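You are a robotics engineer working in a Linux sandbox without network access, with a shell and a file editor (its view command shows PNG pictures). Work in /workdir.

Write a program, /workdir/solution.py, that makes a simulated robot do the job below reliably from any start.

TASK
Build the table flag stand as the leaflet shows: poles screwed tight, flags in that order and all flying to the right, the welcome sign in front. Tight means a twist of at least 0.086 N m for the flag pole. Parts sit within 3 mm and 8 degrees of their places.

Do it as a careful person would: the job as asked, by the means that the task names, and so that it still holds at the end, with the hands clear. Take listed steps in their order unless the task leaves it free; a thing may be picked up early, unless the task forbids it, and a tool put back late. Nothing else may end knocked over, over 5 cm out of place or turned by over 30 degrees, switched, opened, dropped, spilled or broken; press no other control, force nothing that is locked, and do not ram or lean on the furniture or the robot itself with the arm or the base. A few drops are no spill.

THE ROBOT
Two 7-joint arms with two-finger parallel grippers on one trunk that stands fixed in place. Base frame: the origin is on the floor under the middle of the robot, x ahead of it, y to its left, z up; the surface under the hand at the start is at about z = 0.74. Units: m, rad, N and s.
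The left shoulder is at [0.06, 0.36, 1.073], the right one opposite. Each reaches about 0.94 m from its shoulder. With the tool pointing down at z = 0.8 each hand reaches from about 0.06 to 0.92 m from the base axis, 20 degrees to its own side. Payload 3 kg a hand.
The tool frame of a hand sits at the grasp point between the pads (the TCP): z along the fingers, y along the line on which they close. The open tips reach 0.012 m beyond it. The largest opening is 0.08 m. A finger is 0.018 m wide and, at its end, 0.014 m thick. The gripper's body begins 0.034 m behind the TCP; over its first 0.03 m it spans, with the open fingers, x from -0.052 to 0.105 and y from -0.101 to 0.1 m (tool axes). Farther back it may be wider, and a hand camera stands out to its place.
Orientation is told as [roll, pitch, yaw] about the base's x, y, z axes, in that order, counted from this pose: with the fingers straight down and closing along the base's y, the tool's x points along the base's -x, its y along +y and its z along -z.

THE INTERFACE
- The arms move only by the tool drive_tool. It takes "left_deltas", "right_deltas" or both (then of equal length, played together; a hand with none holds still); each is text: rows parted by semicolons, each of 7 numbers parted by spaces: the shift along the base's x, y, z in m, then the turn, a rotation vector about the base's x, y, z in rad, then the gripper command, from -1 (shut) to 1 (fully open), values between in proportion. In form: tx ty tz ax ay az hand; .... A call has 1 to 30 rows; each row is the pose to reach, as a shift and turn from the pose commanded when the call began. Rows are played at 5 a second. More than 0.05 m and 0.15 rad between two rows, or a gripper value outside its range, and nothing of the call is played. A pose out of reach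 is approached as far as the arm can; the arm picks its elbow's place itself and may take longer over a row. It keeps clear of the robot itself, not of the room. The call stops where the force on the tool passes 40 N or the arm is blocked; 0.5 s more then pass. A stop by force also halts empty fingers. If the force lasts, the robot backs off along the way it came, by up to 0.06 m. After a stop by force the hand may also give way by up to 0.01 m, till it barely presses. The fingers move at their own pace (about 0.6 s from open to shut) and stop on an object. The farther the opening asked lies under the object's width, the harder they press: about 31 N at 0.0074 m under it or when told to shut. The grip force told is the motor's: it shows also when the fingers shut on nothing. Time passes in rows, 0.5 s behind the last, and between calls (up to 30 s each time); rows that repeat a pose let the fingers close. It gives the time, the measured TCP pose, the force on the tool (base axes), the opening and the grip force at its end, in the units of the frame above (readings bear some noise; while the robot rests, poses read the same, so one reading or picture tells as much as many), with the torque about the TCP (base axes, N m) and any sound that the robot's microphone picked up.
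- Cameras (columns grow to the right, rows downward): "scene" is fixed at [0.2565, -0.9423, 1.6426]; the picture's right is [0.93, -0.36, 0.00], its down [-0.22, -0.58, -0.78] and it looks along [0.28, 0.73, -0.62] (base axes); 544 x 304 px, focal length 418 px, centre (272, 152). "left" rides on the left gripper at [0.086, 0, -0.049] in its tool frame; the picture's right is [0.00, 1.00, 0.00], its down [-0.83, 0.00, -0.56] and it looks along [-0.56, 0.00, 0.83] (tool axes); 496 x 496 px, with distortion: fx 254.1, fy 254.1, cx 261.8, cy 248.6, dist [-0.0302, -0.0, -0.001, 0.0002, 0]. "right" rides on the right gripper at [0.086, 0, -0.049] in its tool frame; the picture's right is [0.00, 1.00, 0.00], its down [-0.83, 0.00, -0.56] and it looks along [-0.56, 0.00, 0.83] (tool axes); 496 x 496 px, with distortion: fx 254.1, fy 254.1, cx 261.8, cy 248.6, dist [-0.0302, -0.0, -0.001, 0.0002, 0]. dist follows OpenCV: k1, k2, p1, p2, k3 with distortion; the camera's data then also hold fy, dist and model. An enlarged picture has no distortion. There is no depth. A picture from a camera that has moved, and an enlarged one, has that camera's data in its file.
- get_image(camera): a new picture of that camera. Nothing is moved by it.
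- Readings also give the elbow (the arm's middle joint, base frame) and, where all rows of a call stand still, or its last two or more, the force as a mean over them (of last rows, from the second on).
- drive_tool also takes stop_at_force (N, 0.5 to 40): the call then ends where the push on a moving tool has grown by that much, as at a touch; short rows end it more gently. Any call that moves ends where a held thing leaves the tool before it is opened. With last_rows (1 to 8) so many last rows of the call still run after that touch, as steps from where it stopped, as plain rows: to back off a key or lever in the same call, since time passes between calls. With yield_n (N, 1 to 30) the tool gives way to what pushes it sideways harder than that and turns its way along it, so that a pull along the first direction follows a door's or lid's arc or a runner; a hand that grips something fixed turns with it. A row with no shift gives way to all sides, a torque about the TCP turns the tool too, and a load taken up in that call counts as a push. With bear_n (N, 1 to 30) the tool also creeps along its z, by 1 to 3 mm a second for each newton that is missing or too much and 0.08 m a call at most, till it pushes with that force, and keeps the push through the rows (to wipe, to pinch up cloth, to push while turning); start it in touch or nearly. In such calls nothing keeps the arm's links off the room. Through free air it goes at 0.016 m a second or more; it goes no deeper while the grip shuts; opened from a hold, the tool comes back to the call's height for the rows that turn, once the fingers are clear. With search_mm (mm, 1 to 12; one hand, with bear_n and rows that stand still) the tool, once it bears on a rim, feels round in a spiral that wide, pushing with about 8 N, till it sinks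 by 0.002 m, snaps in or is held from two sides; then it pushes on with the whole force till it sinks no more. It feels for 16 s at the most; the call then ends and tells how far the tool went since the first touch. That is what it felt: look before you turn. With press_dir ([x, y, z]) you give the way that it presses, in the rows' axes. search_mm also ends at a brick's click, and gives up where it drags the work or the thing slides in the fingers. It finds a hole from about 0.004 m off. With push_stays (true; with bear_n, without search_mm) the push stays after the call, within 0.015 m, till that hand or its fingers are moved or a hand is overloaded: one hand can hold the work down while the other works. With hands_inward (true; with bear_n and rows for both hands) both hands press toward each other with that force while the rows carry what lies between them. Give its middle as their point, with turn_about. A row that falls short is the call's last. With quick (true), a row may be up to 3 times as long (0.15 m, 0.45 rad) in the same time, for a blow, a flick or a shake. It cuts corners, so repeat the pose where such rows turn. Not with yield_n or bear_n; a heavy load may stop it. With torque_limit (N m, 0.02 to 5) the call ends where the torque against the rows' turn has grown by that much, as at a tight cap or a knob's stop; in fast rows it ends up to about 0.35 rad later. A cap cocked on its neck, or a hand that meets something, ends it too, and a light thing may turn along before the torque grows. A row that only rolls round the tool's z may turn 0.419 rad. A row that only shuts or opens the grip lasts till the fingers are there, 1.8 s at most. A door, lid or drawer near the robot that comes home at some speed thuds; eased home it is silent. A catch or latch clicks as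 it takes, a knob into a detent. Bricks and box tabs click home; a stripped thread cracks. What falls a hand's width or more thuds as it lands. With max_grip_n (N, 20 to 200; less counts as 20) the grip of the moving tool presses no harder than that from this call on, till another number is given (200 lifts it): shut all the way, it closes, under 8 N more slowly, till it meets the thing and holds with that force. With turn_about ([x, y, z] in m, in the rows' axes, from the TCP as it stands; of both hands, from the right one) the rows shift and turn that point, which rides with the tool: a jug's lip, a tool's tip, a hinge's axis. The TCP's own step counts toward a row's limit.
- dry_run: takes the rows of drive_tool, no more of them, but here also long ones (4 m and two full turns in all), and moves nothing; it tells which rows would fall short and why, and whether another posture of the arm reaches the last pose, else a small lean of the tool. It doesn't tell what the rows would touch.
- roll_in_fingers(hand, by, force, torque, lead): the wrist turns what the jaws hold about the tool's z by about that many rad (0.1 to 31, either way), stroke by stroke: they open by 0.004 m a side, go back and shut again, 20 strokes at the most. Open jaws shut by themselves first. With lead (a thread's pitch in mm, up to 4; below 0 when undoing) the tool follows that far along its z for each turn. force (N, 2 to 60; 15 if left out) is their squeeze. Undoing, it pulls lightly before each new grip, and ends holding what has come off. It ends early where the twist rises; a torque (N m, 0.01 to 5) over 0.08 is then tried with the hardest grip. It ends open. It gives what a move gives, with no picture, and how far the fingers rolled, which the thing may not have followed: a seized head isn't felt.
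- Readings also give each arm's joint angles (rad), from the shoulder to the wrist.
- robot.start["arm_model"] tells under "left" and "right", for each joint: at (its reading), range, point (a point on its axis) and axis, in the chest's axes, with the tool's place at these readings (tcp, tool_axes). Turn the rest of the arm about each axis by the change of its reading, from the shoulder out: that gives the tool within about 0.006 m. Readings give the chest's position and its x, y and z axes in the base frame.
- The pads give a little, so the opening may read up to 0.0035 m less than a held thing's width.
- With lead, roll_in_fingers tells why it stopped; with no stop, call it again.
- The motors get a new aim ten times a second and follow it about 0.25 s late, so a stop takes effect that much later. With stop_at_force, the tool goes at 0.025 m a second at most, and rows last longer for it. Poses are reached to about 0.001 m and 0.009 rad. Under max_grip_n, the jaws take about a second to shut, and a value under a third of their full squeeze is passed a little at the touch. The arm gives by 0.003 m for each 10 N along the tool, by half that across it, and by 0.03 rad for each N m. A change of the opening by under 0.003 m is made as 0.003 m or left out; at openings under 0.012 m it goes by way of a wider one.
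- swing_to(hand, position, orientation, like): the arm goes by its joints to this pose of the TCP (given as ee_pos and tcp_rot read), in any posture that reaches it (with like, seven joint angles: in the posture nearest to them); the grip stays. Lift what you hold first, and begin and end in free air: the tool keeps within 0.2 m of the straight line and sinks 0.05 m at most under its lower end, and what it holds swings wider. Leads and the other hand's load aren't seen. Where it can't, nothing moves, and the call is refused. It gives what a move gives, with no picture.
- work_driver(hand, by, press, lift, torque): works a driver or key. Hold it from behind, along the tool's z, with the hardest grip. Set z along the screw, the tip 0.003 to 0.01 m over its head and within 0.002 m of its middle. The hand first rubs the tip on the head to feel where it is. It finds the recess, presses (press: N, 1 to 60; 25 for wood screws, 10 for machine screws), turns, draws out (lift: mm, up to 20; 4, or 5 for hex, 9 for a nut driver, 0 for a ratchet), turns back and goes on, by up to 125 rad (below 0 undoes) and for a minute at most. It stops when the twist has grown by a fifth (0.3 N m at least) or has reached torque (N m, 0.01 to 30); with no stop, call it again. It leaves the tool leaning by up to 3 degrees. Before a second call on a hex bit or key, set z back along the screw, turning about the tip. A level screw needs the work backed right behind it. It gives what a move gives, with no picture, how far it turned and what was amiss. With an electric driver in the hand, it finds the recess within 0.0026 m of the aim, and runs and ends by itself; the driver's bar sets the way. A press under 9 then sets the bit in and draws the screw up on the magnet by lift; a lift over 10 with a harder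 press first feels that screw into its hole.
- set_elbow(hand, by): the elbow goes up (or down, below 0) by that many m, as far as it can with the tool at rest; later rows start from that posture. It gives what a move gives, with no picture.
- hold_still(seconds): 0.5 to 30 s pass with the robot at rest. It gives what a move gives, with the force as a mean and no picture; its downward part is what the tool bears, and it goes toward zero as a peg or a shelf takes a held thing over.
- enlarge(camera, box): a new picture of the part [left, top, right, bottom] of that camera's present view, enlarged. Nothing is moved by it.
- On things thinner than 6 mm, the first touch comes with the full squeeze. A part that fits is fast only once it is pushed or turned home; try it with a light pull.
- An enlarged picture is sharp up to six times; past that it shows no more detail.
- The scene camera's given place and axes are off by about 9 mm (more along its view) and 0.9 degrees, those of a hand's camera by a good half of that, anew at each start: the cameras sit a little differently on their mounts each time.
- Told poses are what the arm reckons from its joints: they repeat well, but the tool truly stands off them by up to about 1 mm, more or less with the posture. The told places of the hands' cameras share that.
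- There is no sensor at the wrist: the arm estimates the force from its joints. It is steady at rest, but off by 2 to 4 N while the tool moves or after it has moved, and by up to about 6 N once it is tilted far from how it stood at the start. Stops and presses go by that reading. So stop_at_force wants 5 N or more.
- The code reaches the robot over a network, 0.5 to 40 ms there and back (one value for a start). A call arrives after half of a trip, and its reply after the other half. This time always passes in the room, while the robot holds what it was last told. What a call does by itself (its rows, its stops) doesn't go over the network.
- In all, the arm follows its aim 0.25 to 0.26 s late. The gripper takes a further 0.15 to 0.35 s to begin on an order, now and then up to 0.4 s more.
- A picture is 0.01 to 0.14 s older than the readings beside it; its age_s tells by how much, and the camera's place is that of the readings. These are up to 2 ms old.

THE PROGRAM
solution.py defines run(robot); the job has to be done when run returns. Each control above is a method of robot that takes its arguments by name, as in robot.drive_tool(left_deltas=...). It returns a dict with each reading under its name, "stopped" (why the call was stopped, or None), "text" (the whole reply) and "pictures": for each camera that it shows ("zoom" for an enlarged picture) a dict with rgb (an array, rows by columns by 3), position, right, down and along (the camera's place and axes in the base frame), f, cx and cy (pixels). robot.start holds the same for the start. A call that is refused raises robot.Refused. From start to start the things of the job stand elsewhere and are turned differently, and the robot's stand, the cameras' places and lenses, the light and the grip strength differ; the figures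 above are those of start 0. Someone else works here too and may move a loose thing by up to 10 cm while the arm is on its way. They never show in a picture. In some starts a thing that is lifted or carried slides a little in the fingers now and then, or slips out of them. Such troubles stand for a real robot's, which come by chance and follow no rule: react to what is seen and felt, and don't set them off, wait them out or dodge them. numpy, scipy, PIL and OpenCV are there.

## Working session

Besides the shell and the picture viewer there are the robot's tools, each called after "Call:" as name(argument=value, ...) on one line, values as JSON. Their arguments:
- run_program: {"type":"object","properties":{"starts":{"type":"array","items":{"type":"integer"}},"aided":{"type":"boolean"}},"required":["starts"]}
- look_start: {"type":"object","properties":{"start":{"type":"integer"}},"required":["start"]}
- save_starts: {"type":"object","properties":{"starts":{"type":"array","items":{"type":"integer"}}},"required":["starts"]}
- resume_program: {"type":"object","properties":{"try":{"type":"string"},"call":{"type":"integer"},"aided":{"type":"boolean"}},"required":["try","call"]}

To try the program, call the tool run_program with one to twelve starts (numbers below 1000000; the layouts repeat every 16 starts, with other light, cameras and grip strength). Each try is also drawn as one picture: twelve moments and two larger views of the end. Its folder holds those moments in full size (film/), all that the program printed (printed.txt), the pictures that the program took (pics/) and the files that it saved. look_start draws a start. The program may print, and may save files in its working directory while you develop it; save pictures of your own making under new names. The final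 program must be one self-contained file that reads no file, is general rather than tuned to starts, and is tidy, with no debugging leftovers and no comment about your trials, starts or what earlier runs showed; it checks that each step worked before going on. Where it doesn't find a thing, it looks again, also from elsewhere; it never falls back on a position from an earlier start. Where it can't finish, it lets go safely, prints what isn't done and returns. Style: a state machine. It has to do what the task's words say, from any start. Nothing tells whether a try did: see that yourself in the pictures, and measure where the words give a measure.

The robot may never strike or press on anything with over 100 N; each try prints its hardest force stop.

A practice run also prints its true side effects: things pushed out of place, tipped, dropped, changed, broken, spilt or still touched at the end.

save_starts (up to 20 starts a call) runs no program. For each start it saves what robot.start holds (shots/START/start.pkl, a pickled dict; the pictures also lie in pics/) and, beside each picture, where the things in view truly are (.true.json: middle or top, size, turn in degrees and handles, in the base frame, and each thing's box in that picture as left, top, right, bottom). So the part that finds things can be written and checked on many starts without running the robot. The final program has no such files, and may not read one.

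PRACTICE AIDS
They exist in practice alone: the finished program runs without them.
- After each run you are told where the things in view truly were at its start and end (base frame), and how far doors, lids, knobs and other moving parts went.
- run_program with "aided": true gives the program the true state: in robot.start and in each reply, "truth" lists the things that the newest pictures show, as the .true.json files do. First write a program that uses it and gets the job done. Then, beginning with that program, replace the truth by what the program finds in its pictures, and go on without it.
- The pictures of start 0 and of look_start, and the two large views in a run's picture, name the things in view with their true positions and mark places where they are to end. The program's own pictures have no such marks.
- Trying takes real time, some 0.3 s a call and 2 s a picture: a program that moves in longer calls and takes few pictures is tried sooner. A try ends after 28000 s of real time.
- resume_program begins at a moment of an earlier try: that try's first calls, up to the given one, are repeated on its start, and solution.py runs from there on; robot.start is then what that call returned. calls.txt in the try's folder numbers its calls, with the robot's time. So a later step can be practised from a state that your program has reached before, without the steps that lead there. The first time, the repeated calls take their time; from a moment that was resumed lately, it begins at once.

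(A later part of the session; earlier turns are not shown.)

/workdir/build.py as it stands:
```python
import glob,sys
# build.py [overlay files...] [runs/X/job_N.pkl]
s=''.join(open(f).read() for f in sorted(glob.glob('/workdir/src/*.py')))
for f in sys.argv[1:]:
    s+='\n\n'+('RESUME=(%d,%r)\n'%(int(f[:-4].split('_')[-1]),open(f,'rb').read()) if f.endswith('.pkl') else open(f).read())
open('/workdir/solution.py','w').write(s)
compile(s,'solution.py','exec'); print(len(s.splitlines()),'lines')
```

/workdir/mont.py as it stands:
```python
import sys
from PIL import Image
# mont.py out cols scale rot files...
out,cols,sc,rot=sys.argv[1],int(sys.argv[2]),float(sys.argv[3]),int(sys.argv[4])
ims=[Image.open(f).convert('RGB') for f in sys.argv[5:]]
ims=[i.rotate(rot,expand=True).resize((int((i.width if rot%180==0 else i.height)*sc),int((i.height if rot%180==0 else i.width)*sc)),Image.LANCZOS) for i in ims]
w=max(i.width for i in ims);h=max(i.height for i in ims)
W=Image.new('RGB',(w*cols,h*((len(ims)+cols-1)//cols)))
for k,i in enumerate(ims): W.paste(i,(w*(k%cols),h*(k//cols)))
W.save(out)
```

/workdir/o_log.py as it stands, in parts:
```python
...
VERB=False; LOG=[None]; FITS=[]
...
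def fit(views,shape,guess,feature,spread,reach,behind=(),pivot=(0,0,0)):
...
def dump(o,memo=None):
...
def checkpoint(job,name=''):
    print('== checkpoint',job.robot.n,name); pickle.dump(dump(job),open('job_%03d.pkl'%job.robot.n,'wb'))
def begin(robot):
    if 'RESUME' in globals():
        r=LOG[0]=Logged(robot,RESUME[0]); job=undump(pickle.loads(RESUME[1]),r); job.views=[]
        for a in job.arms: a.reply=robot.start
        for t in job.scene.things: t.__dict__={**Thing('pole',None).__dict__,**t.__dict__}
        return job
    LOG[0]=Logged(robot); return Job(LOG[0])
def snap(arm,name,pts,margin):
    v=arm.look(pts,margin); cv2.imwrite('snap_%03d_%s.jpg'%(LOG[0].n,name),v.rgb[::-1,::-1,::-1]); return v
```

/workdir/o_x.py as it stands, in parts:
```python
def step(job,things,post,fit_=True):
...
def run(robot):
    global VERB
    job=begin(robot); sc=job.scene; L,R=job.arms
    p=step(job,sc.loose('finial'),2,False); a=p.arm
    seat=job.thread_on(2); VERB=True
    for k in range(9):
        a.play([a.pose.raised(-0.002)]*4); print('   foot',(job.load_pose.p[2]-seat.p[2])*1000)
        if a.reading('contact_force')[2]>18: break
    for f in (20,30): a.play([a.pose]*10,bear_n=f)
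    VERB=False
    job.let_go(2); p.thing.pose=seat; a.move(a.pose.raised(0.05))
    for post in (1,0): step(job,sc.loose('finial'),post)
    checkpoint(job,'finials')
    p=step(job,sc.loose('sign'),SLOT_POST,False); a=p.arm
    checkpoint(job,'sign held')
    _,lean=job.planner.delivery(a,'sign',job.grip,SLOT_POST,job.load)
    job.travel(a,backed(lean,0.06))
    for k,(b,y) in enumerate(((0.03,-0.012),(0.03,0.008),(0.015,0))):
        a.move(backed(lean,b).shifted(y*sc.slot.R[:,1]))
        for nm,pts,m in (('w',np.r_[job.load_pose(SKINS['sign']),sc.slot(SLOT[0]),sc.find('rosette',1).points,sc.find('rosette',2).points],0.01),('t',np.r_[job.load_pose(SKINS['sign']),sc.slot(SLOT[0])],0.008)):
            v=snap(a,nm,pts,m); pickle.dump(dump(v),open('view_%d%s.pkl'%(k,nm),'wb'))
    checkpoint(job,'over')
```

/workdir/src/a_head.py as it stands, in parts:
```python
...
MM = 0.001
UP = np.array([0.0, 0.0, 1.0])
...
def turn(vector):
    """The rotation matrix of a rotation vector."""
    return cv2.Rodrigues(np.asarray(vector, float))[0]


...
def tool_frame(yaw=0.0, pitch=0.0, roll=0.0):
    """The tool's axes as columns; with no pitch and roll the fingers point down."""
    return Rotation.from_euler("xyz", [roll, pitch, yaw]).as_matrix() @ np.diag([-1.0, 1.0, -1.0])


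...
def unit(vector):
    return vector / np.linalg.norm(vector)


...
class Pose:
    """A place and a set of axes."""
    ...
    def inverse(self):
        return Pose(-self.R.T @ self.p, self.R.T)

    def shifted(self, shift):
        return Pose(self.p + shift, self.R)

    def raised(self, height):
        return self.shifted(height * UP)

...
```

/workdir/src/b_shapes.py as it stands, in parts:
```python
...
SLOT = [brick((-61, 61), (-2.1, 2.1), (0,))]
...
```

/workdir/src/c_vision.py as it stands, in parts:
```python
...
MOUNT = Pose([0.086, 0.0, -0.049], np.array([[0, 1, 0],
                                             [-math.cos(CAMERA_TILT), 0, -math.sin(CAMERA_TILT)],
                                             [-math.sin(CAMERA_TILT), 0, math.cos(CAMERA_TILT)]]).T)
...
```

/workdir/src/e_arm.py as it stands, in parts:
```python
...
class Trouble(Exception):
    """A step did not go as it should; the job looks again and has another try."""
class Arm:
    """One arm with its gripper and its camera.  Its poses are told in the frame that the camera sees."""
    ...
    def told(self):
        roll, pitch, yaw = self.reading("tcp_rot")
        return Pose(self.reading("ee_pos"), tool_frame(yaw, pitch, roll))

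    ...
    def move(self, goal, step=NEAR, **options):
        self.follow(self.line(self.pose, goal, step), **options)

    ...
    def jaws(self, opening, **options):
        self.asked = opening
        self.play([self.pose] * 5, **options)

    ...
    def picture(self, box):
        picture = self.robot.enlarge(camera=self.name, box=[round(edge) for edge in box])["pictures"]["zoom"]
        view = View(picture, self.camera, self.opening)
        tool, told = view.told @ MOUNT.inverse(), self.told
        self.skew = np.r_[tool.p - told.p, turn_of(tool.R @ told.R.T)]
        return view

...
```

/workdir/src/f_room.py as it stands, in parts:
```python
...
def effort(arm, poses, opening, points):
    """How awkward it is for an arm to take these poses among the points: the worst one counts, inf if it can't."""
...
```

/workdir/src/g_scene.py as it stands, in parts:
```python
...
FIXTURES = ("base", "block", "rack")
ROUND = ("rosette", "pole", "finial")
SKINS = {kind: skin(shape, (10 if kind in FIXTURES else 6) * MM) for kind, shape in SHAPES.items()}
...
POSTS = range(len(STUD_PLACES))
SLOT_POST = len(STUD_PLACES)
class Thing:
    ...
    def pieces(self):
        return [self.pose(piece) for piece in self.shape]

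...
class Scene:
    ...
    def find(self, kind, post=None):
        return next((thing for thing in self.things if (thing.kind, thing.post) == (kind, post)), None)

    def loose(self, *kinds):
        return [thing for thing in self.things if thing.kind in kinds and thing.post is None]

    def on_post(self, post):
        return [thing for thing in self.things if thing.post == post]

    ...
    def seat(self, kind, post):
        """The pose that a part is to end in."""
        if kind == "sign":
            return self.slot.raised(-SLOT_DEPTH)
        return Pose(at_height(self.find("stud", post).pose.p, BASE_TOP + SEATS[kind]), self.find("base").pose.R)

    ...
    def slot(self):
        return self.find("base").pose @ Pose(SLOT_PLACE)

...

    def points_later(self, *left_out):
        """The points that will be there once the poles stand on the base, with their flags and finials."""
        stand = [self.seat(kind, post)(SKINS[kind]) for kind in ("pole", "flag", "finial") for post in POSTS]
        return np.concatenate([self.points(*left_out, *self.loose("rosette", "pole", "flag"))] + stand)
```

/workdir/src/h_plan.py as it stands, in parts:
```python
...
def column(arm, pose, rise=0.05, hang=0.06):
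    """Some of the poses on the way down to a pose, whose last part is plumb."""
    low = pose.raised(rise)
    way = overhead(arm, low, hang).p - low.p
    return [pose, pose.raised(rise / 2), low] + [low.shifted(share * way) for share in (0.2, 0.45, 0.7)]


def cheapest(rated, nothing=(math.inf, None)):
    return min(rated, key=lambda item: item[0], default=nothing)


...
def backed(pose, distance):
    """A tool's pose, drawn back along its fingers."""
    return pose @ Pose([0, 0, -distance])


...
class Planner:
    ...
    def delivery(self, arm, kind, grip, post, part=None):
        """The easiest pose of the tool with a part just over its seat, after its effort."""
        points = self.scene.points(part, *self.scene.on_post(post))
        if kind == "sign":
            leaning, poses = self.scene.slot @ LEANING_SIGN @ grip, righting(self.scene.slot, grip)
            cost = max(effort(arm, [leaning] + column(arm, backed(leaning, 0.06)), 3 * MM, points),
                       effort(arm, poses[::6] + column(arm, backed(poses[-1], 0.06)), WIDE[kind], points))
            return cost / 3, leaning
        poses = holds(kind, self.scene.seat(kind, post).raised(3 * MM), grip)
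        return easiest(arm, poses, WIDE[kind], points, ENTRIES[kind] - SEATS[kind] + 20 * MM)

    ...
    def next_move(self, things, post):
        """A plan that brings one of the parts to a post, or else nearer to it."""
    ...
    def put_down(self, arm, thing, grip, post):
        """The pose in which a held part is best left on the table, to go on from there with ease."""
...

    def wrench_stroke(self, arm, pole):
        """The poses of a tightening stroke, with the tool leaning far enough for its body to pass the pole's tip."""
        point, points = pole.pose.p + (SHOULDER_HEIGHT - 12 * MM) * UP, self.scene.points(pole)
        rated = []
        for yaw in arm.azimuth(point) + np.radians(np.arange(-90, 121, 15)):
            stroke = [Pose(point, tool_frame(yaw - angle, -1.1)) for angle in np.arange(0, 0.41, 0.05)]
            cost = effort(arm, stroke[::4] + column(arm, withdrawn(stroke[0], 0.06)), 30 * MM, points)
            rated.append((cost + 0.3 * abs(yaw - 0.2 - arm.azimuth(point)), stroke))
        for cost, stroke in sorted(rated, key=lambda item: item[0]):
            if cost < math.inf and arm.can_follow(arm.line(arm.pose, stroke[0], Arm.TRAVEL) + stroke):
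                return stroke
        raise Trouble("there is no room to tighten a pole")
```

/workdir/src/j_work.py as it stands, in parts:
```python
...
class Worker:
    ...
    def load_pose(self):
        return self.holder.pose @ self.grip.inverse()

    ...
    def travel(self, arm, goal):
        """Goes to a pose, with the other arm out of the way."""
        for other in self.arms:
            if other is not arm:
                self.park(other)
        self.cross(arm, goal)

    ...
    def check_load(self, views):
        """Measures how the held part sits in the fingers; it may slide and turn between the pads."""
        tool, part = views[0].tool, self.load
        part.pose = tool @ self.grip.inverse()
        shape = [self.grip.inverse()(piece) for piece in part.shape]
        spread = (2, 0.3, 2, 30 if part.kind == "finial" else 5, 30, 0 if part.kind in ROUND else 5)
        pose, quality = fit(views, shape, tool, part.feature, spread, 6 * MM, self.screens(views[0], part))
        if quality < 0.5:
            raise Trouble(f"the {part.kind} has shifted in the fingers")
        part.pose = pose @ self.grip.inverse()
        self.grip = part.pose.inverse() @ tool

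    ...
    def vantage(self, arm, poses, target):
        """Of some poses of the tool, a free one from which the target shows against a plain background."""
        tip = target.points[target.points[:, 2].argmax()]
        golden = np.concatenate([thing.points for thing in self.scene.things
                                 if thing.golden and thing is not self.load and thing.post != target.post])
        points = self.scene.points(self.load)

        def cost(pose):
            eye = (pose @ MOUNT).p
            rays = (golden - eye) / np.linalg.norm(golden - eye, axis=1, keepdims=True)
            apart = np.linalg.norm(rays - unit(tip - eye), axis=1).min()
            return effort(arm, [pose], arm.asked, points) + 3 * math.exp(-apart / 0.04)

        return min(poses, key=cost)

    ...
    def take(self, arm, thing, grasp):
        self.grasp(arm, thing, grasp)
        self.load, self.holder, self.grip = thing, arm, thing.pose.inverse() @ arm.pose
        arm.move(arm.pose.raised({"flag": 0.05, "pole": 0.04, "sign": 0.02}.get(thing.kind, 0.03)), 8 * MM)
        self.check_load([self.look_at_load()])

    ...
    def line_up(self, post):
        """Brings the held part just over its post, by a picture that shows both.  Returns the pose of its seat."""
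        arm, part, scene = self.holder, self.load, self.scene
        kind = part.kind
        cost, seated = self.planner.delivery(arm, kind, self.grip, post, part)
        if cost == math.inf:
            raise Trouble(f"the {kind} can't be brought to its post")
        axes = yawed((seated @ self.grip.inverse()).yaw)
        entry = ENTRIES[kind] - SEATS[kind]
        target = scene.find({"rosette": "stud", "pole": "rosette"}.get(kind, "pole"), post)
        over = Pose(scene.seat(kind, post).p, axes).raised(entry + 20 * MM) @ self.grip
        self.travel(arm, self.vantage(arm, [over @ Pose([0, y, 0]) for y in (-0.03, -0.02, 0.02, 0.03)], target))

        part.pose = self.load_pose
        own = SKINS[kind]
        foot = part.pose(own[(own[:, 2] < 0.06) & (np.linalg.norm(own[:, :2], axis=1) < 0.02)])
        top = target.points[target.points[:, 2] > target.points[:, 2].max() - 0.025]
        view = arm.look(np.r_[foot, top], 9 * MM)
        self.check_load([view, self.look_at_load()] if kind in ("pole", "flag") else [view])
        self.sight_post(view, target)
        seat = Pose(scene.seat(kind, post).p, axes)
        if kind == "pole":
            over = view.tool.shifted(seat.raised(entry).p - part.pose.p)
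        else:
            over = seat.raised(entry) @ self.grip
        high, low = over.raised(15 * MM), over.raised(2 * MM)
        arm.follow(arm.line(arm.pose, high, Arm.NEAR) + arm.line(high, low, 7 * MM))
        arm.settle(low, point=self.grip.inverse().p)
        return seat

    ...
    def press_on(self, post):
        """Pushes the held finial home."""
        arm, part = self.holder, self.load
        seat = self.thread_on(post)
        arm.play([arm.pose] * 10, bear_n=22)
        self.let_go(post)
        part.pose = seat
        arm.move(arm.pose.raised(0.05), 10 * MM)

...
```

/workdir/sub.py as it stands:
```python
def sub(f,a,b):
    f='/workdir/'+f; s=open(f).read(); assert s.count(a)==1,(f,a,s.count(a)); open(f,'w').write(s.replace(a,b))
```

View /workdir/v/a.png

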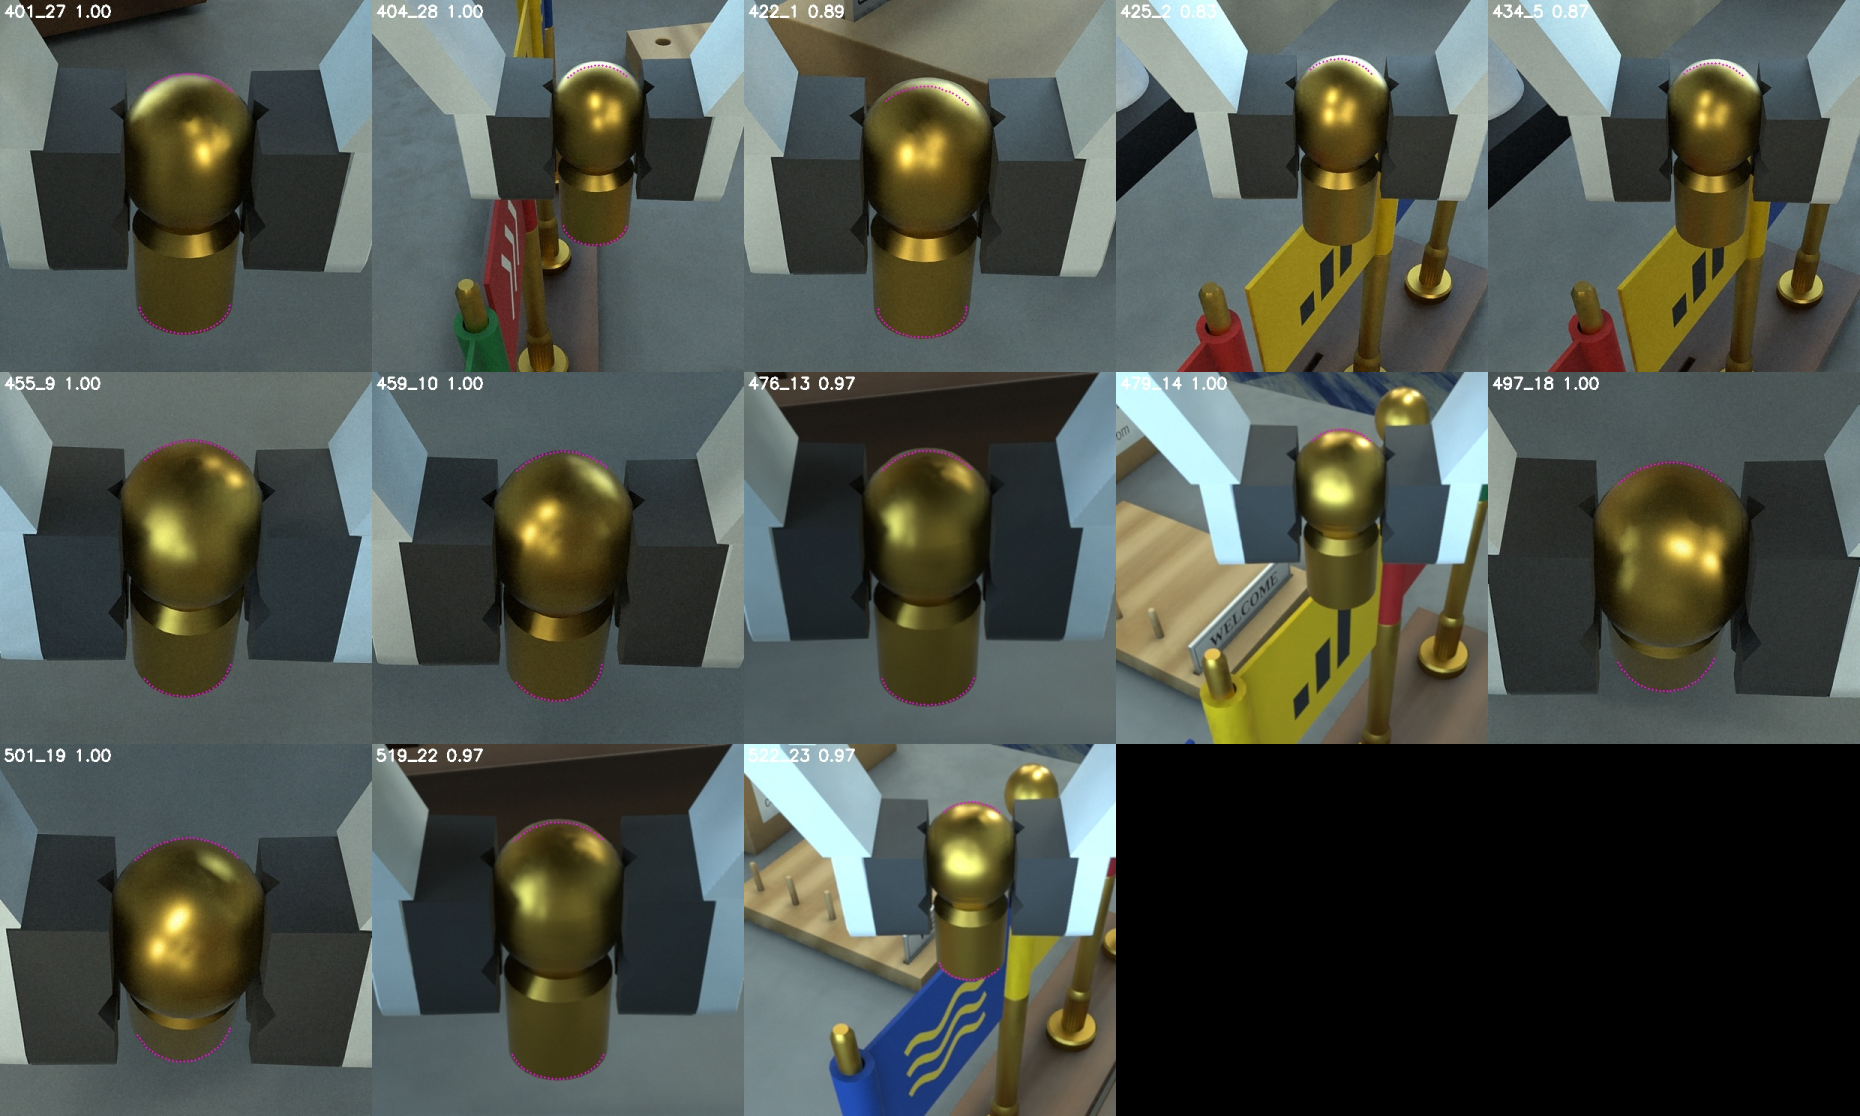

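```bash
cd /workdir; cat > ed.py <<'E'
from sub import sub
f='src/j_work.py'
sub(f,'''        shape = [self.grip.inverse()(piece) for piece in part.shape]
        spread = (2, 0.3, 2, 30 if part.kind == "finial" else 5, 30, 0 if part.kind in ROUND else 5)
        pose, quality = fit(views, shape, tool, part.feature, spread, 6 * MM, self.screens(views[0], part))
''','''        shape, screens = [self.grip.inverse()(piece) for piece in part.shape], self.screens(views[0], part)
        spread = (2, 0.3, 2, 5, 30, 0 if part.kind in ROUND else 5)
        if part.kind == "finial":       # its ball mirrors the hand, and so has no clear outline
            shape, screens, spread = shape[:1], screens + part.pieces[1:], (0.3, 0.3, 2, 15, 15, 0)
        pose, quality = fit(views, shape, tool, part.feature, spread, 6 * MM, screens)
''')
sub(f,'''        """Of some poses of the tool, a free one from which the target shows against a plain background."""''','''        """Of some poses of the tool, a free one from which the target and the load show against a plain background."""''')
sub(f,'''            apart = np.linalg.norm(rays - unit(tip - eye), axis=1).min()
            return effort(arm, [pose], arm.asked, points) + 3 * math.exp(-apart / 0.04)
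''','''            apart = [np.linalg.norm(rays - unit(point - eye), axis=1).min() for point in (tip, (pose @ self.grip.inverse()).p)]
            return effort(arm, [pose], arm.asked, points) + 3 * math.exp(-apart[0] / 0.04) + 2 * math.exp(-apart[1] / 0.06)
''')
sub(f,'''for y in (-0.03, -0.02, 0.02, 0.03)], target))''','''for y in (-0.02, 0.02, -0.03, 0.03, -0.04, 0.04)], target))''')
sub(f,'bear_n=22','bear_n=20')
s=open('o_x.py').read(); a=s.index("    p=step(job,sc.loose('finial'),2,False)"); b=s.index("    p=step(job,sc.loose('sign')"); open('o_x.py','w').write(s[:a]+s[b:])
E
python ed.py; python build.py o_log.py o_x.py runs/022_start4/job_528.pkl; (python t9.py 0 4 6 1 2 3 5 > v/o1.txt 2>&1 & python t9.py 8 10 9 12 13 14 15 > v/o2.txt 2>&1; wait); cat v/o1.txt v/o2.txt
```

```text
1580 lines
0 ros3R1.3 ros2L1.5 ros1L1.7 ros0L2.0 [fin R0.2 t0 x0 >0.41,-0.00] [fin L0.6 t0 x0 >0.47,-0.06] [fin L0.6 t15 x0 >0.41,0.09] [sig R1.9 t0 x0 >0.47,-0.00] pol3L0.3 pol2L0.3 pol1L0.3 pol0L0.0 gre3R0.7 [red R1.6 t0 x50 >0.41,-0.12] red2R1.0 swingR-50 [yel R1.6 t0 x70 >0.41,-0.12] yel1R1.0 swingR-35 [blu R2.0 t15 x70 >0.41,-0.12] blu0R1.5 fin3R0.2 fin2L0.7 fin1R0.6 fin0L0.5 FAIL no arm can bring a sign to its post 44s
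4 ros3L1.4 ros2R1.3 ros1L1.2 ros0L1.3 [fin R0.3 t0 x0 >0.38,-0.00] [fin R0.2 t0 x0 >0.38,0.09] pol3L0.4 pol2L0.3 pol1L0.2 pol0L0.0 gre3R0.6 red2R1.0 yel1R1.5 swingR-62 [blu R1.3 t15 x30 >0.35,-0.09] blu0L0.6 fin3R0.2 fin2R0.3 fin1L0.5 fin0L0.3 [sig R2.3 t25 x40 >0.38,-0.00] sig4L1.6 28s
6 ros3L1.2 ros2L1.3 ros1L1.6 ros0L1.3 pol3L0.3 pol2L0.3 pol1L0.2 pol0L0.0 gre3R1.3 red2R2.1 swingR-20 [yel R1.4 t15 x30 >0.44,-0.00] yel1L0.9 swingR-35 [blu R2.2 t25 x70 >0.44,-0.00] blu0L0.6 fin3R0.2 fin2L0.2 fin1L0.8 fin0L1.2 [sig R0.9 t15 x0 >0.41,-0.00] sig4R1.4 20s
1 ros3L1.7 ros2L1.7 ros1L1.4 ros0L1.3 [fin L0.6 t15 x0 >0.41,-0.00] pol3L0.3 pol2L0.3 pol1L0.3 pol0L0.2 gre3R0.6 red2R1.3 [yel R0.7 t0 x0 >0.41,0.09] yel1L0.9 swingR-62 [blu R1.2 t0 x50 >0.41,0.09] blu0L0.6 fin3R0.5 fin2R0.6 fin1L0.2 fin0L0.3 sig4R1.7 27s
2 ros3R1.9 ros2L1.4 ros1L1.6 ros0R2.0 [fin L0.2 t0 x0 >0.41,-0.00] [fin R0.5 t0 x0 >0.41,0.09] pol3L0.3 pol2L0.3 pol1L0.2 pol0L0.0 gre3R0.6 [red R1.4 t0 x50 >0.35,-0.06] red2R0.9 [yel R1.1 t0 x30 >0.35,-0.06] yel1R0.9 blu0R2.7 fin3R0.2 fin2L0.4 fin1L0.4 fin0L0.2 sig4R1.4 34s
3 ros3R1.5 ros2R1.6 ros1L1.5 ros0L1.5 [fin R0.6 t0 x0 >0.41,-0.00] pol3L0.3 pol2L0.3 pol1L0.3 pol0L0.0 gre3R2.3 red2R0.9 yel1R0.9 blu0R3.2 fin3R0.2 fin2R0.2 fin1R0.4 fin0L0.2 [sig R1.4 t25 x20 >0.41,-0.00] sig4R1.4 20s
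5 ros3L2.7 ros2L2.7 ros1L3.3 [ros R2.3 t15 x0 >0.38,-0.00] ros0L1.3 [fin R0.3 t0 x0 >0.38,-0.00] [fin L0.3 t0 x0 >0.41,-0.09] pol3L0.4 pol2L0.3 pol1L0.2 pol0L0.0 gre3R0.7 red2L0.9 yel1L1.0 [blu L1.2 t15 x0 >0.38,0.09] blu0L0.6 fin3R0.3 fin2R0.4 fin1L0.7 [fin R0.6 t15 x0 >0.38,-0.00] fin0L0.3 [sig R1.1 t25 x0 >0.38,-0.00] sig4R1.4 35s
8 ros3L1.8 ros2L1.8 ros1L1.8 ros0L1.5 [fin L0.3 t0 x0 >0.44,0.03] pol3L0.4 pol2L0.2 pol1L0.2 pol0L0.0 gre3R1.9 red2R1.0 yel1R0.9 swingR-74 [blu R0.9 t0 x30 >0.38,-0.09] blu0L0.6 fin3R0.6 fin2L0.6 fin1L0.3 fin0L0.3 [sig R1.1 t25 x0 >0.41,-0.00] sig4R1.4 19s
10 ros3R1.2 ros2L2.0 ros1L2.7 [ros L1.7 t25 x0 >0.53,-0.00] ros0L1.3 [fin R2.1 t35 x0 >0.59,-0.00] pol3L0.4 pol2L0.3 pol1L0.3 pol0L0.2 [gre R0.5 t0 x0 >0.53,0.06] gre3R2.3 [red R0.6 t0 x0 >0.68,-0.00] red2L1.0 [yel R0.5 t0 x0 >0.68,-0.00] yel1L1.0 blu0R1.2 fin3R0.3 fin2R0.4 fin1R0.4 fin0R0.8 [sig R0.4 t0 x0 >0.59,-0.00] sig4R1.9 39s
9 ros3L1.4 ros2L2.2 [ros R1.7 t15 x0 >0.41,-0.00] ros1L1.1 [ros L1.9 t15 x0 >0.41,-0.00] ros0L1.4 [fin R2.2 t15 x0 >0.41,-0.00] pol3L0.3 pol2L0.3 pol1L0.3 pol0L0.0 gre3R0.6 [red R1.3 t0 x50 >0.50,-0.00] red2L0.9 [yel R1.5 t15 x30 >0.50,-0.00] yel1L0.9 [blu R1.0 t0 x0 >0.50,-0.00] blu0L0.6 fin3R0.5 fin2R0.6 fin1L0.2 fin0L0.2 sig4R1.6 30s
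12 ros3L1.5 ros2L1.1 ros1L1.7 ros0L1.5 [fin L0.3 t0 x0 >0.41,-0.06] pol3L0.3 pol2L0.3 pol1L0.3 pol0L0.1 gre3L1.1 [red R0.6 t0 x0 >0.56,-0.00] red2L1.4 swingR-62 yel1R1.3 swingR-62 [blu R1.2 t0 x50 >0.56,-0.00] blu0L1.4 fin3L0.3 fin2R0.3 fin1R0.3 fin0L0.4 sig4L1.5 37s
13 ros3L1.8 ros2L1.3 ros1L1.8 [ros L1.3 t15 x0 >0.41,-0.00] ros0L1.2 [fin L1.0 t15 x0 >0.41,-0.00] [fin L1.1 t15 x0 >0.50,-0.00] pol3L0.3 pol2L0.3 pol1L0.2 pol0L0.0 gre3R0.6 red2L1.2 yel1L1.8 swingR-35 [blu R1.6 t15 x30 >0.41,0.09] blu0L0.6 fin3R0.7 fin2L0.3 fin1L0.4 fin0L0.5 sig4R2.8 24s
14 ros3L1.4 ros2L1.2 ros1L1.4 ros0L1.4 [fin L0.5 t0 x0 >0.41,-0.00] [fin L0.9 t0 x0 >0.47,-0.06] pol3L0.3 pol2L0.3 pol1L0.2 pol0L0.0 gre3R0.6 red2R1.0 yel1R1.0 blu0R1.0 fin3R0.6 fin2R0.6 fin1R0.6 fin0R0.3 sig4L1.4 29s
15 ros3R1.5 ros2R1.8 ros1L1.6 ros0L1.8 [fin L0.5 t0 x0 >0.41,-0.00] [fin L0.5 t0 x0 >0.41,0.09] pol3L0.5 pol2L0.3 pol1L0.2 pol0L0.0 gre3R1.9 red2R0.9 yel1R0.9 blu0R1.1 fin3R0.7 fin2R0.2 fin1L0.3 fin0L0.2 [sig R1.4 t25 x20 >0.41,-0.00] sig4L1.4 33s
```

Call:
resume_program(try="022_start4", call=528)

```text
start 4: the program crashed; ended at 1434 s after 13 calls; force stops 0; side effects: flag sign is still touched; picture: runs/023_start4/film.png
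truly, at the start (base frame, m): weighted flag base middle [0.508, 0.063, 0.764], turned -94.0 degrees; rosette middle [0.769, 0.058, 0.744], turned 90.0 degrees; table flag middle [0.82, -0.078, 0.784], turned -94.0 degrees; ball finial middle [0.637, -0.221, 0.755], turned -29.0 degrees; rosette middle [0.64, 0.57, 0.744], turned -47.0 degrees; table flag middle [0.78, -0.075, 0.784], turned -94.0 degrees; ball finial middle [0.581, -0.193, 0.755], turned 134.0 degrees; rosette middle [0.534, 0.409, 0.744], turned 35.0 degrees; table flag middle [0.74, -0.073, 0.784], turned -94.0 degrees; ball finial middle [0.731, -0.234, 0.755], turned 157.0 degrees; rosette middle [0.386, 0.277, 0.744], turned 59.0 degrees; table flag middle [0.7, -0.07, 0.784], turned -94.0 degrees; ball finial middle [0.451, -0.266, 0.755], turned 25.0 degrees; welcome sign middle [0.655, -0.073, 0.764], turned -94.0 degrees; flag pole middle [0.66, 0.457, 0.839], turned 98.0 degrees; flag pole middle [0.729, 0.466, 0.839], turned 98.0 degrees
truly, at the end (base frame, m): weighted flag base middle [0.508, 0.064, 0.764], turned -94.0 degrees; rosette middle [0.506, -0.086, 0.774], turned 120.0 degrees; table flag middle [0.522, 0.173, 0.921], turned -95.0 degrees; ball finial middle [0.52, 0.112, 0.967], turned 118.0 degrees; rosette middle [0.525, 0.213, 0.774], turned -47.0 degrees; table flag middle [0.516, 0.073, 0.921], turned -95.0 degrees; ball finial middle [0.527, 0.212, 0.967], turned -155.0 degrees; rosette middle [0.519, 0.114, 0.774], turned -25.0 degrees; table flag middle [0.511, -0.026, 0.921], turned -93.0 degrees; ball finial middle [0.513, 0.013, 0.967], turned 159.0 degrees; rosette middle [0.513, 0.013, 0.774], turned 53.0 degrees; table flag middle [0.503, -0.126, 0.921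], turned -94.0 degrees; ball finial middle [0.507, -0.087, 0.967], turned 48.0 degrees; welcome sign middle [0.379, 0.0, 0.788], turned -105.0 degrees; flag pole middle [0.506, -0.087, 0.871], turned 22.0 degrees; flag pole middle [0.526, 0.213, 0.871], turned 54.0 degrees
PLAN sign 4 right 2.3 None 0.0 [0.04 0.   0.04] lean 0.44
  fit_533_0 q0.62 d[1.62 0.05 0.01] r[ -5.   0. -13.]
  #535 drive r n5 {'stop_at_force': 9} p[651.6, -114.5, 784.2] F[1.2, -1.4, -1.8] T[0.24, 0.15, -0.14] op18.0 g0  
  fit_538_1 q0.71 d[-1.33  0.35  0.45] r[-0. -4.  1.]
  fit_541_2 q0.01 d[-1.74  0.85  0.29] r[ -6. -11.   7.]
Traceback (most recent call last):
  File "solution.py", line 1569, in run
    p=step(job,sc.loose('sign'),SLOT_POST,False); a=p.arm
  File "solution.py", line 1563, in step
    if p.post is None: job.put_down(post); checkpoint(job,'put'); continue
                       ~~~~~~~~~~~~^^^^^^
  File "solution.py", line 1306, in put_down
    self.check_load([self.look_at_load()])
    ~~~~~~~~~~~~~~~^^^^^^^^^^^^^^^^^^^^^^^
  File "solution.py", line 1236, in check_load
    raise Trouble(f"the {part.kind} has shifted in the fingers")
<run_path>.Trouble: the sign has shifted in the fingers
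```

```bash
cd /workdir; python mont.py v/a.png 3 1.2 0 runs/023_start4/fit_*.jpg
```

```text
(no output)
```

View /workdir/v/a.png

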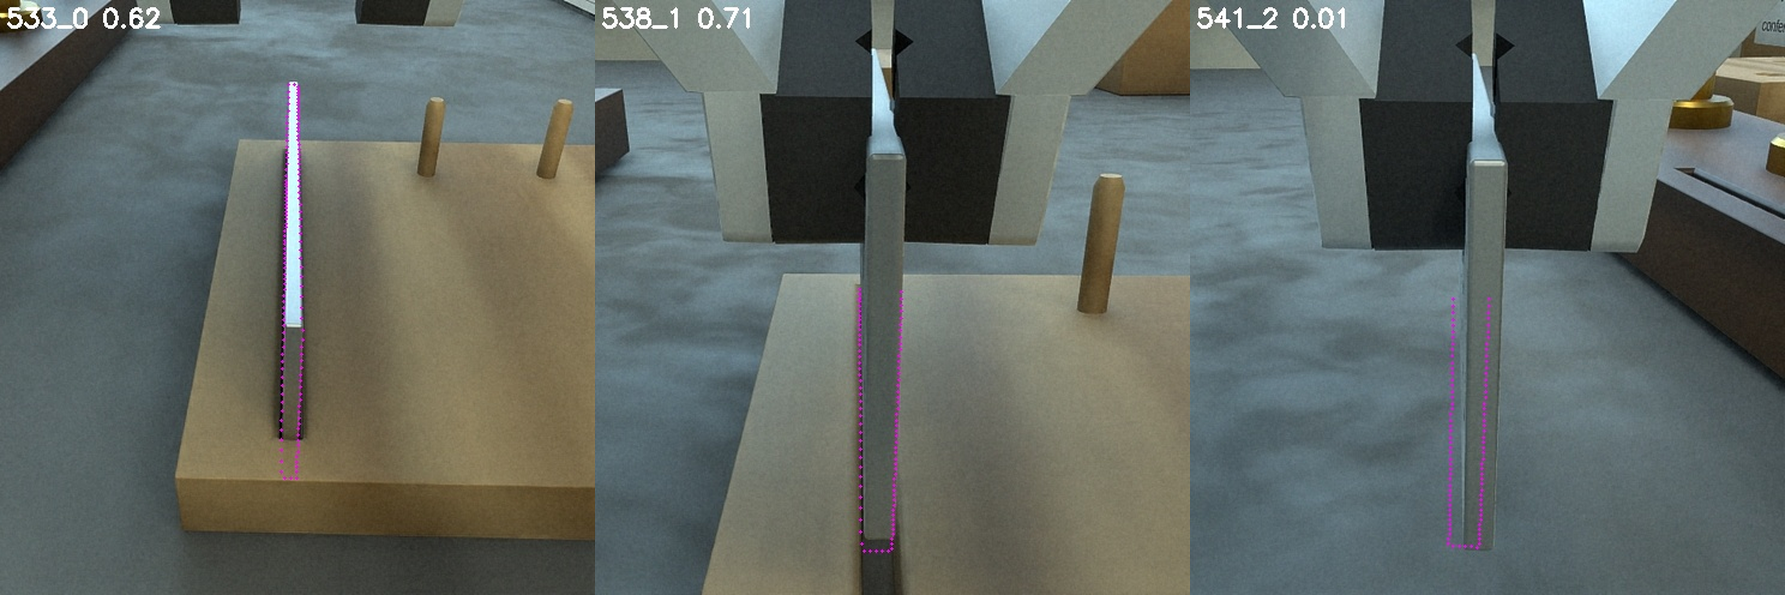

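```bash
cd /workdir; cat > ed.py <<'E'
from sub import sub
f='src/g_scene.py'
s=open(f).read(); a=s.index('    def points_later(')
s=s[:a]+'''    def points_later(self, thing):
        """The points that will be there once the poles stand on the base and it is this thing's turn."""
        stand = [self.seat(kind, post)(SKINS[kind]) for kind in ("pole", "flag", "finial") for post in POSTS]
        return np.concatenate([self.points(thing, *self.loose(*STEPS[:STEPS.index(thing.kind)]))] + stand)
'''
s=s.replace('''ROUND = (''','''STEPS = ("rosette", "pole", "flag", "finial", "sign")      # in the leaflet's order
ROUND = (''')
open(f,'w').write(s)
f='src/h_plan.py'
sub(f,'''        points = self.scene.points(part, *self.scene.on_post(post))
        if kind == "sign":
''','''        if kind == "sign":
            points = self.scene.points_later(part)
''')
sub(f,'''            return cost / 3, leaning
''','''            return cost / 3, leaning
        points = self.scene.points(part, *self.scene.on_post(post))
''')
sub(f,'''    def wrench_stroke(''','''    def face_view(self, thing, arms):
        """An arm, and the pose from which its camera has a free look at the face of a flat thing."""
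        points, middle, rated = self.scene.points(), thing.points.mean(0), []
        others = self.scene.points(thing, *self.scene.loose(*FIXTURES))
        for arm, side, height in itertools.product(arms, (1, -1), (0.10, 0.16, 0.22, 0.28)):
            place = middle + height * UP - side * (0.8 * height - 0.04) * thing.pose.R[:, 1]
            pose = Pose(place, tool_frame(thing.pose.yaw + side * math.pi / 2))
            line = np.linspace(middle, (pose @ MOUNT).p, 12)
            hidden = KDTree(others).query(line[1:])[0].min() < 0.02
            rated.append((effort(arm, column(arm, pose), Arm.OPEN, points) + 3 * height + 3 * hidden + 0.3 * (side < 0), arm, pose))
        cost, arm, pose = cheapest(rated)
        if cost == math.inf:
            raise Trouble(f"no arm can look at the {thing.kind}")
        return arm, pose

    def wrench_stroke(''')
E
python ed.py; cat > o_x.py <<'E'
def keep(a,nm,pts,m):
    v=snap(a,nm,pts,m); pickle.dump(dump((v,job.scene)),open('view_%s.pkl'%nm,'wb'))
def faces(nm):
    sg=job.scene.find('sign')
    for a in job.arms:
        try: a,p=job.planner.face_view(sg,[a])
        except Trouble as e: print(e); continue
        job.travel(a,p); keep(a,nm+a.name[0],sg.points,0.015)
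def run(robot):
    global VERB,job
    job=begin(robot); sc=job.scene; L,R=job.arms; sg=sc.find('sign')
    job.check_load=lambda v:None
    faces('rack')
    def sight(a,t,r): keep(a,'edge%d'%job.robot.n,t.points,0.02)
    job.sight=sight
    p=job.planner.next_move([sg],SLOT_POST); job.take(p.arm,sg,p.grasp); job.put_down(SLOT_POST)
    faces('table')
    checkpoint(job,'on table')
    p=job.planner.next_move([sg],SLOT_POST); job.take(p.arm,sg,p.grasp); a=p.arm
    checkpoint(job,'sign held')
    _,lean=job.planner.delivery(a,'sign',job.grip,SLOT_POST,job.load)
    job.travel(a,backed(lean,0.06))
    for k,(b,y) in enumerate(((0.03,-0.012),(0.03,0.008),(0.015,0),(0.008,0))):
        a.move(backed(lean,b).shifted(y*sc.slot.R[:,1])); sg.pose=job.load_pose
        keep(a,'w%d'%k,np.r_[job.load_pose(SKINS['sign']),sc.slot(SLOT[0]),sc.find('rosette',1).points,sc.find('rosette',2).points],0.01)
        keep(a,'t%d'%k,np.r_[job.load_pose(SKINS['sign']),sc.slot(SLOT[0])],0.008)
    checkpoint(job,'over')
E
python build.py o_log.py o_x.py runs/022_start4/job_528.pkl
```

```text
1603 lines
```

Call:
resume_program(try="022_start4", call=528)

```text
start 4: the program crashed; ended at 1490 s after 33 calls; force stops 0; side effects: none; picture: runs/024_start4/film.png
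truly, at the start (base frame, m): weighted flag base middle [0.508, 0.063, 0.764], turned -94.0 degrees; rosette middle [0.769, 0.058, 0.744], turned 90.0 degrees; table flag middle [0.82, -0.078, 0.784], turned -94.0 degrees; ball finial middle [0.637, -0.221, 0.755], turned -29.0 degrees; rosette middle [0.64, 0.57, 0.744], turned -47.0 degrees; table flag middle [0.78, -0.075, 0.784], turned -94.0 degrees; ball finial middle [0.581, -0.193, 0.755], turned 134.0 degrees; rosette middle [0.534, 0.409, 0.744], turned 35.0 degrees; table flag middle [0.74, -0.073, 0.784], turned -94.0 degrees; ball finial middle [0.731, -0.234, 0.755], turned 157.0 degrees; rosette middle [0.386, 0.277, 0.744], turned 59.0 degrees; table flag middle [0.7, -0.07, 0.784], turned -94.0 degrees; ball finial middle [0.451, -0.266, 0.755], turned 25.0 degrees; welcome sign middle [0.655, -0.073, 0.764], turned -94.0 degrees; flag pole middle [0.66, 0.457, 0.839], turned 98.0 degrees; flag pole middle [0.729, 0.466, 0.839], turned 98.0 degrees
truly, at the end (base frame, m): weighted flag base middle [0.508, 0.064, 0.764], turned -94.0 degrees; rosette middle [0.506, -0.086, 0.774], turned 120.0 degrees; table flag middle [0.522, 0.173, 0.921], turned -95.0 degrees; ball finial middle [0.52, 0.112, 0.967], turned 118.0 degrees; rosette middle [0.525, 0.213, 0.774], turned -47.0 degrees; table flag middle [0.516, 0.073, 0.921], turned -95.0 degrees; ball finial middle [0.527, 0.212, 0.967], turned -155.0 degrees; rosette middle [0.519, 0.114, 0.774], turned -25.0 degrees; table flag middle [0.511, -0.026, 0.921], turned -93.0 degrees; ball finial middle [0.513, 0.013, 0.967], turned 159.0 degrees; rosette middle [0.513, 0.013, 0.774], turned 53.0 degrees; table flag middle [0.503, -0.126, 0.921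], turned -94.0 degrees; ball finial middle [0.507, -0.087, 0.967], turned 48.0 degrees; welcome sign middle [0.361, 0.005, 0.741], turned -105.0 degrees; flag pole middle [0.506, -0.087, 0.871], turned 22.0 degrees; flag pole middle [0.526, 0.213, 0.871], turned 54.0 degrees
  #540 drive r n5 {'stop_at_force': 9} p[652.3, -113.6, 784.8] F[1.9, 0.0, 0.5] T[0.11, 0.07, 0.1] op18.0 g0  
  #548 drive r n6 {'stop_at_force': 8} p[368.9, -39.2, 779.0] F[1.9, -1.5, -1.4] T[0.22, 0.13, 0.07] op2.3 g37  
== checkpoint 561 on table
Traceback (most recent call last):
  File "solution.py", line 1591, in run
    checkpoint(job,'on table')
    ~~~~~~~~~~^^^^^^^^^^^^^^^^
  File "solution.py", line 1562, in checkpoint
    print('== checkpoint',job.robot.n,name); pickle.dump(dump(job),open('job_%03d.pkl'%job.robot.n,'wb'))
                                             ~~~~~~~~~~~^^^^^^^^^^^^^^^^^^^^^^^^^^^^^^^^^^^^^^^^^^^^^^^^^
AttributeError: Can't get local object 'run.<locals>.<lambda>'
```

```bash
cd /workdir; python mont.py v/a.png 3 1.0 0 runs/024_start4/snap*.jpg; ls runs/024_start4
```

```text
calls.txt
film
film.png
job_561.pkl
pics
printed.txt
snap_531_rackl.jpg
snap_536_rackr.jpg
snap_538_edge537.jpg
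snap_551_edge550.jpg
snap_556_tablel.jpg
snap_561_tabler.jpg
solution.py
view_edge537.pkl
view_edge550.pkl
view_rackl.pkl
view_rackr.pkl
view_tablel.pkl
view_tabler.pkl
```

View /workdir/v/a.png

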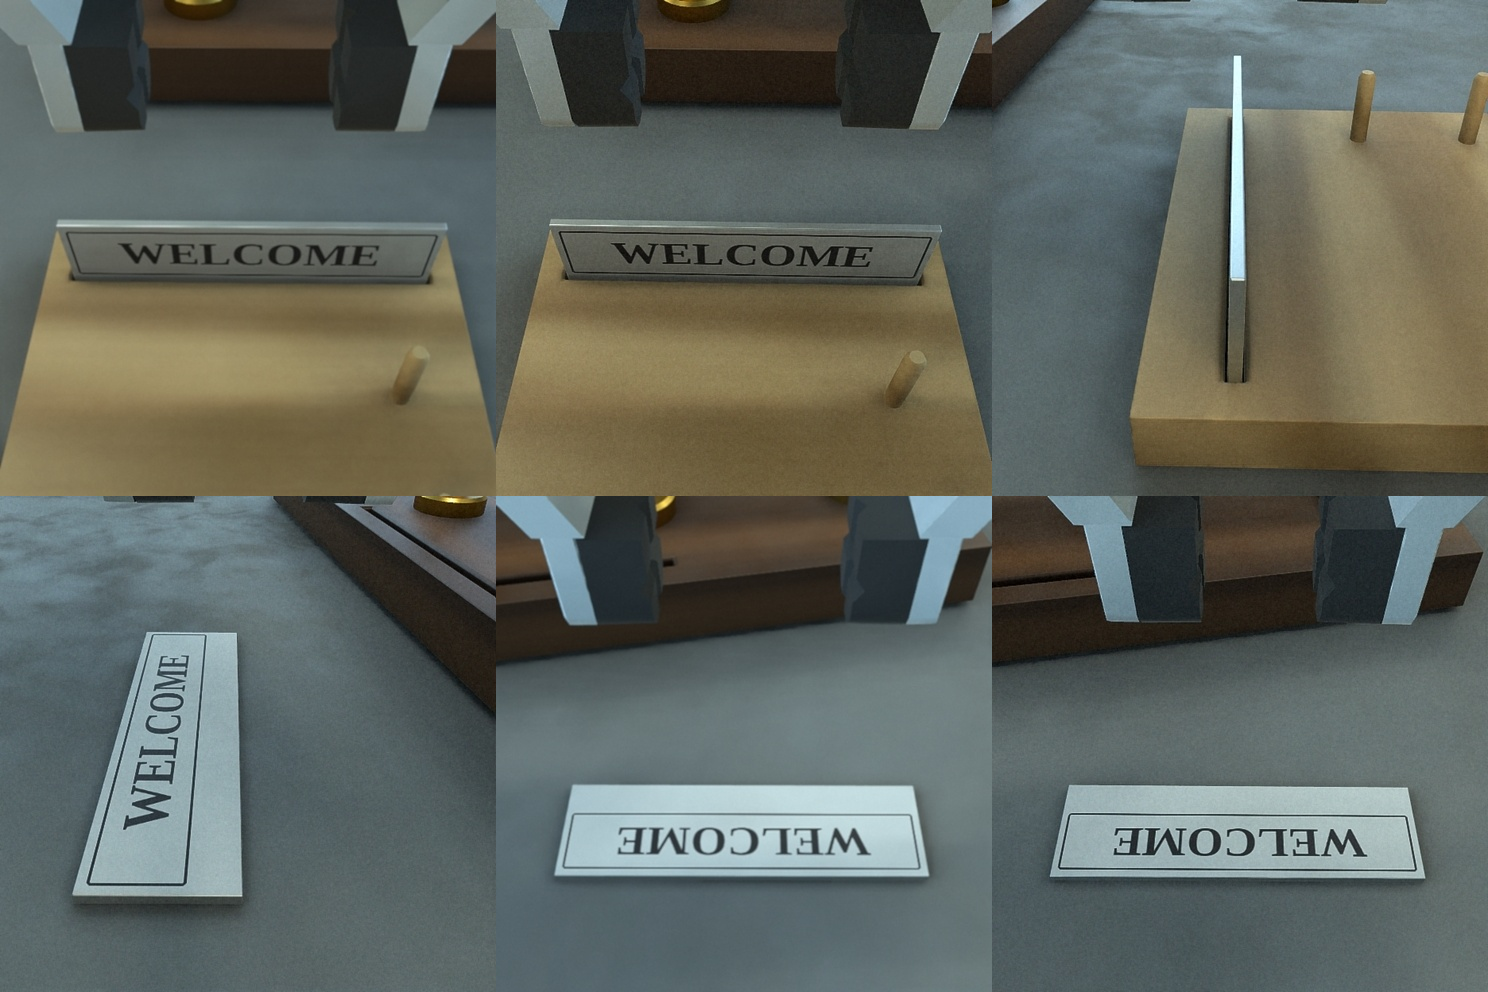

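```bash
cd /workdir; cat > o_x.py <<'E'
def run(robot):
    global VERB,job
    job=begin(robot); sc=job.scene; L,R=job.arms; sg=sc.find('sign'); VERB=True; a=R
    v=a.picture([150,150,370,370])
    print(a.pose.R, a.told.R)
    def shot(n):
        v=a.picture([170,230,370,430]); cv2.imwrite('snap_%s.jpg'%n,v.rgb[::-1,::-1,::-1])
    shot('0')
    a.jaws(0.006); shot('1'); job.robot.hold_still(seconds=1)
    a.jaws(0.010); shot('2')
    a.jaws(0.018); shot('3')
    a.move(a.pose.raised(0.055),0.01); shot('4')
E
python build.py o_log.py o_x.py runs/022_start4/job_528.pkl; sed -n '540,552p' runs/024_start4/calls.txt
```

```text
1588 lines
540 1438.2 s drive_tool
541 1440.0 s drive_tool
542 1441.4 s drive_tool
543 1441.4 s enlarge
544 1447.0 s drive_tool
545 1450.0 s drive_tool
546 1450.0 s enlarge
547 1451.5 s drive_tool
548 1453.3 s drive_tool
549 1455.2 s drive_tool
550 1457.1 s drive_tool
551 1457.1 s enlarge
552 1462.3 s drive_tool
```

Call:
resume_program(try="024_start4", call=548)

```text
start 4: the program ran to its end; ended at 1462 s after 11 calls; force stops 0; side effects: none; picture: runs/025_start4/film.png
truly, at the start (base frame, m): weighted flag base middle [0.508, 0.063, 0.764], turned -94.0 degrees; rosette middle [0.769, 0.058, 0.744], turned 90.0 degrees; table flag middle [0.82, -0.078, 0.784], turned -94.0 degrees; ball finial middle [0.637, -0.221, 0.755], turned -29.0 degrees; rosette middle [0.64, 0.57, 0.744], turned -47.0 degrees; table flag middle [0.78, -0.075, 0.784], turned -94.0 degrees; ball finial middle [0.581, -0.193, 0.755], turned 134.0 degrees; rosette middle [0.534, 0.409, 0.744], turned 35.0 degrees; table flag middle [0.74, -0.073, 0.784], turned -94.0 degrees; ball finial middle [0.731, -0.234, 0.755], turned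 157.0 degrees; rosette middle [0.386, 0.277, 0.744], turned 59.0 degrees; table flag middle [0.7, -0.07, 0.784], turned -94.0 degrees; ball finial middle [0.451, -0.266, 0.755], turned 25.0 degrees; welcome sign middle [0.655, -0.073, 0.764], turned -94.0 degrees; flag pole middle [0.66, 0.457, 0.839], turned 98.0 degrees; flag pole middle [0.729, 0.466, 0.839], turned 98.0 degrees
truly, at the end (base frame, m): weighted flag base middle [0.508, 0.064, 0.764], turned -94.0 degrees; rosette middle [0.506, -0.086, 0.774], turned 120.0 degrees; table flag middle [0.522, 0.173, 0.921], turned -95.0 degrees; ball finial middle [0.52, 0.112, 0.967], turned 118.0 degrees; rosette middle [0.525, 0.213, 0.774], turned -47.0 degrees; table flag middle [0.516, 0.073, 0.921], turned -95.0 degrees; ball finial middle [0.527, 0.212, 0.967], turned -155.0 degrees; rosette middle [0.519, 0.114, 0.774], turned -25.0 degrees; table flag middle [0.511, -0.026, 0.921], turned -93.0 degrees; ball finial middle [0.513, 0.013, 0.967], turned 159.0 degrees; rosette middle [0.513, 0.013, 0.774], turned 53.0 degrees; table flag middle [0.503, -0.126, 0.921], turned -94.0 degrees; ball finial middle [0.507, -0.087, 0.967], turned 48.0 degrees; welcome sign middle [0.379, 0.001, 0.758], turned -105.0 degrees; flag pole middle [0.506, -0.087, 0.871], turned 22.0 degrees; flag pole middle [0.526, 0.213, 0.871], turned 54.0 degrees
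[[-0.24 -0.96  0.11]
 [-0.87  0.26  0.41]
 [-0.42  0.   -0.91]] [[-0.24 -0.97  0.11]
 [-0.87  0.26  0.41]
 [-0.42  0.   -0.91]]
  #531 drive r n5  p[368.7, -39.0, 778.6] F[1.7, -0.4, -3.8] T[0.24, 0.06, 0.14] op6.4 g0  
  #533 hold_ r n1 {'seconds': 1} p[368.7, -39.0, 778.6] F[1.8, -0.2, -3.8] T[0.21, 0.06, 0.15] op6.4 g0  
  #534 drive r n5  p[368.7, -39.0, 778.6] F[1.5, -0.2, -3.9] T[0.22, 0.03, 0.13] op10.4 g0  
  #536 drive r n5  p[368.7, -39.0, 778.6] F[1.5, -0.1, -4.0] T[0.22, 0.03, 0.14] op18.3 g0  
  #538 drive r n7  p[368.0, -38.5, 833.2] F[0.9, -1.8, -1.9] T[0.22, 0.05, -0.06] op18.3 g0
```

```bash
cd /workdir; python mont.py v/a.png 5 0.75 0 runs/025_start4/snap*.jpg
```

```text
(no output)
```

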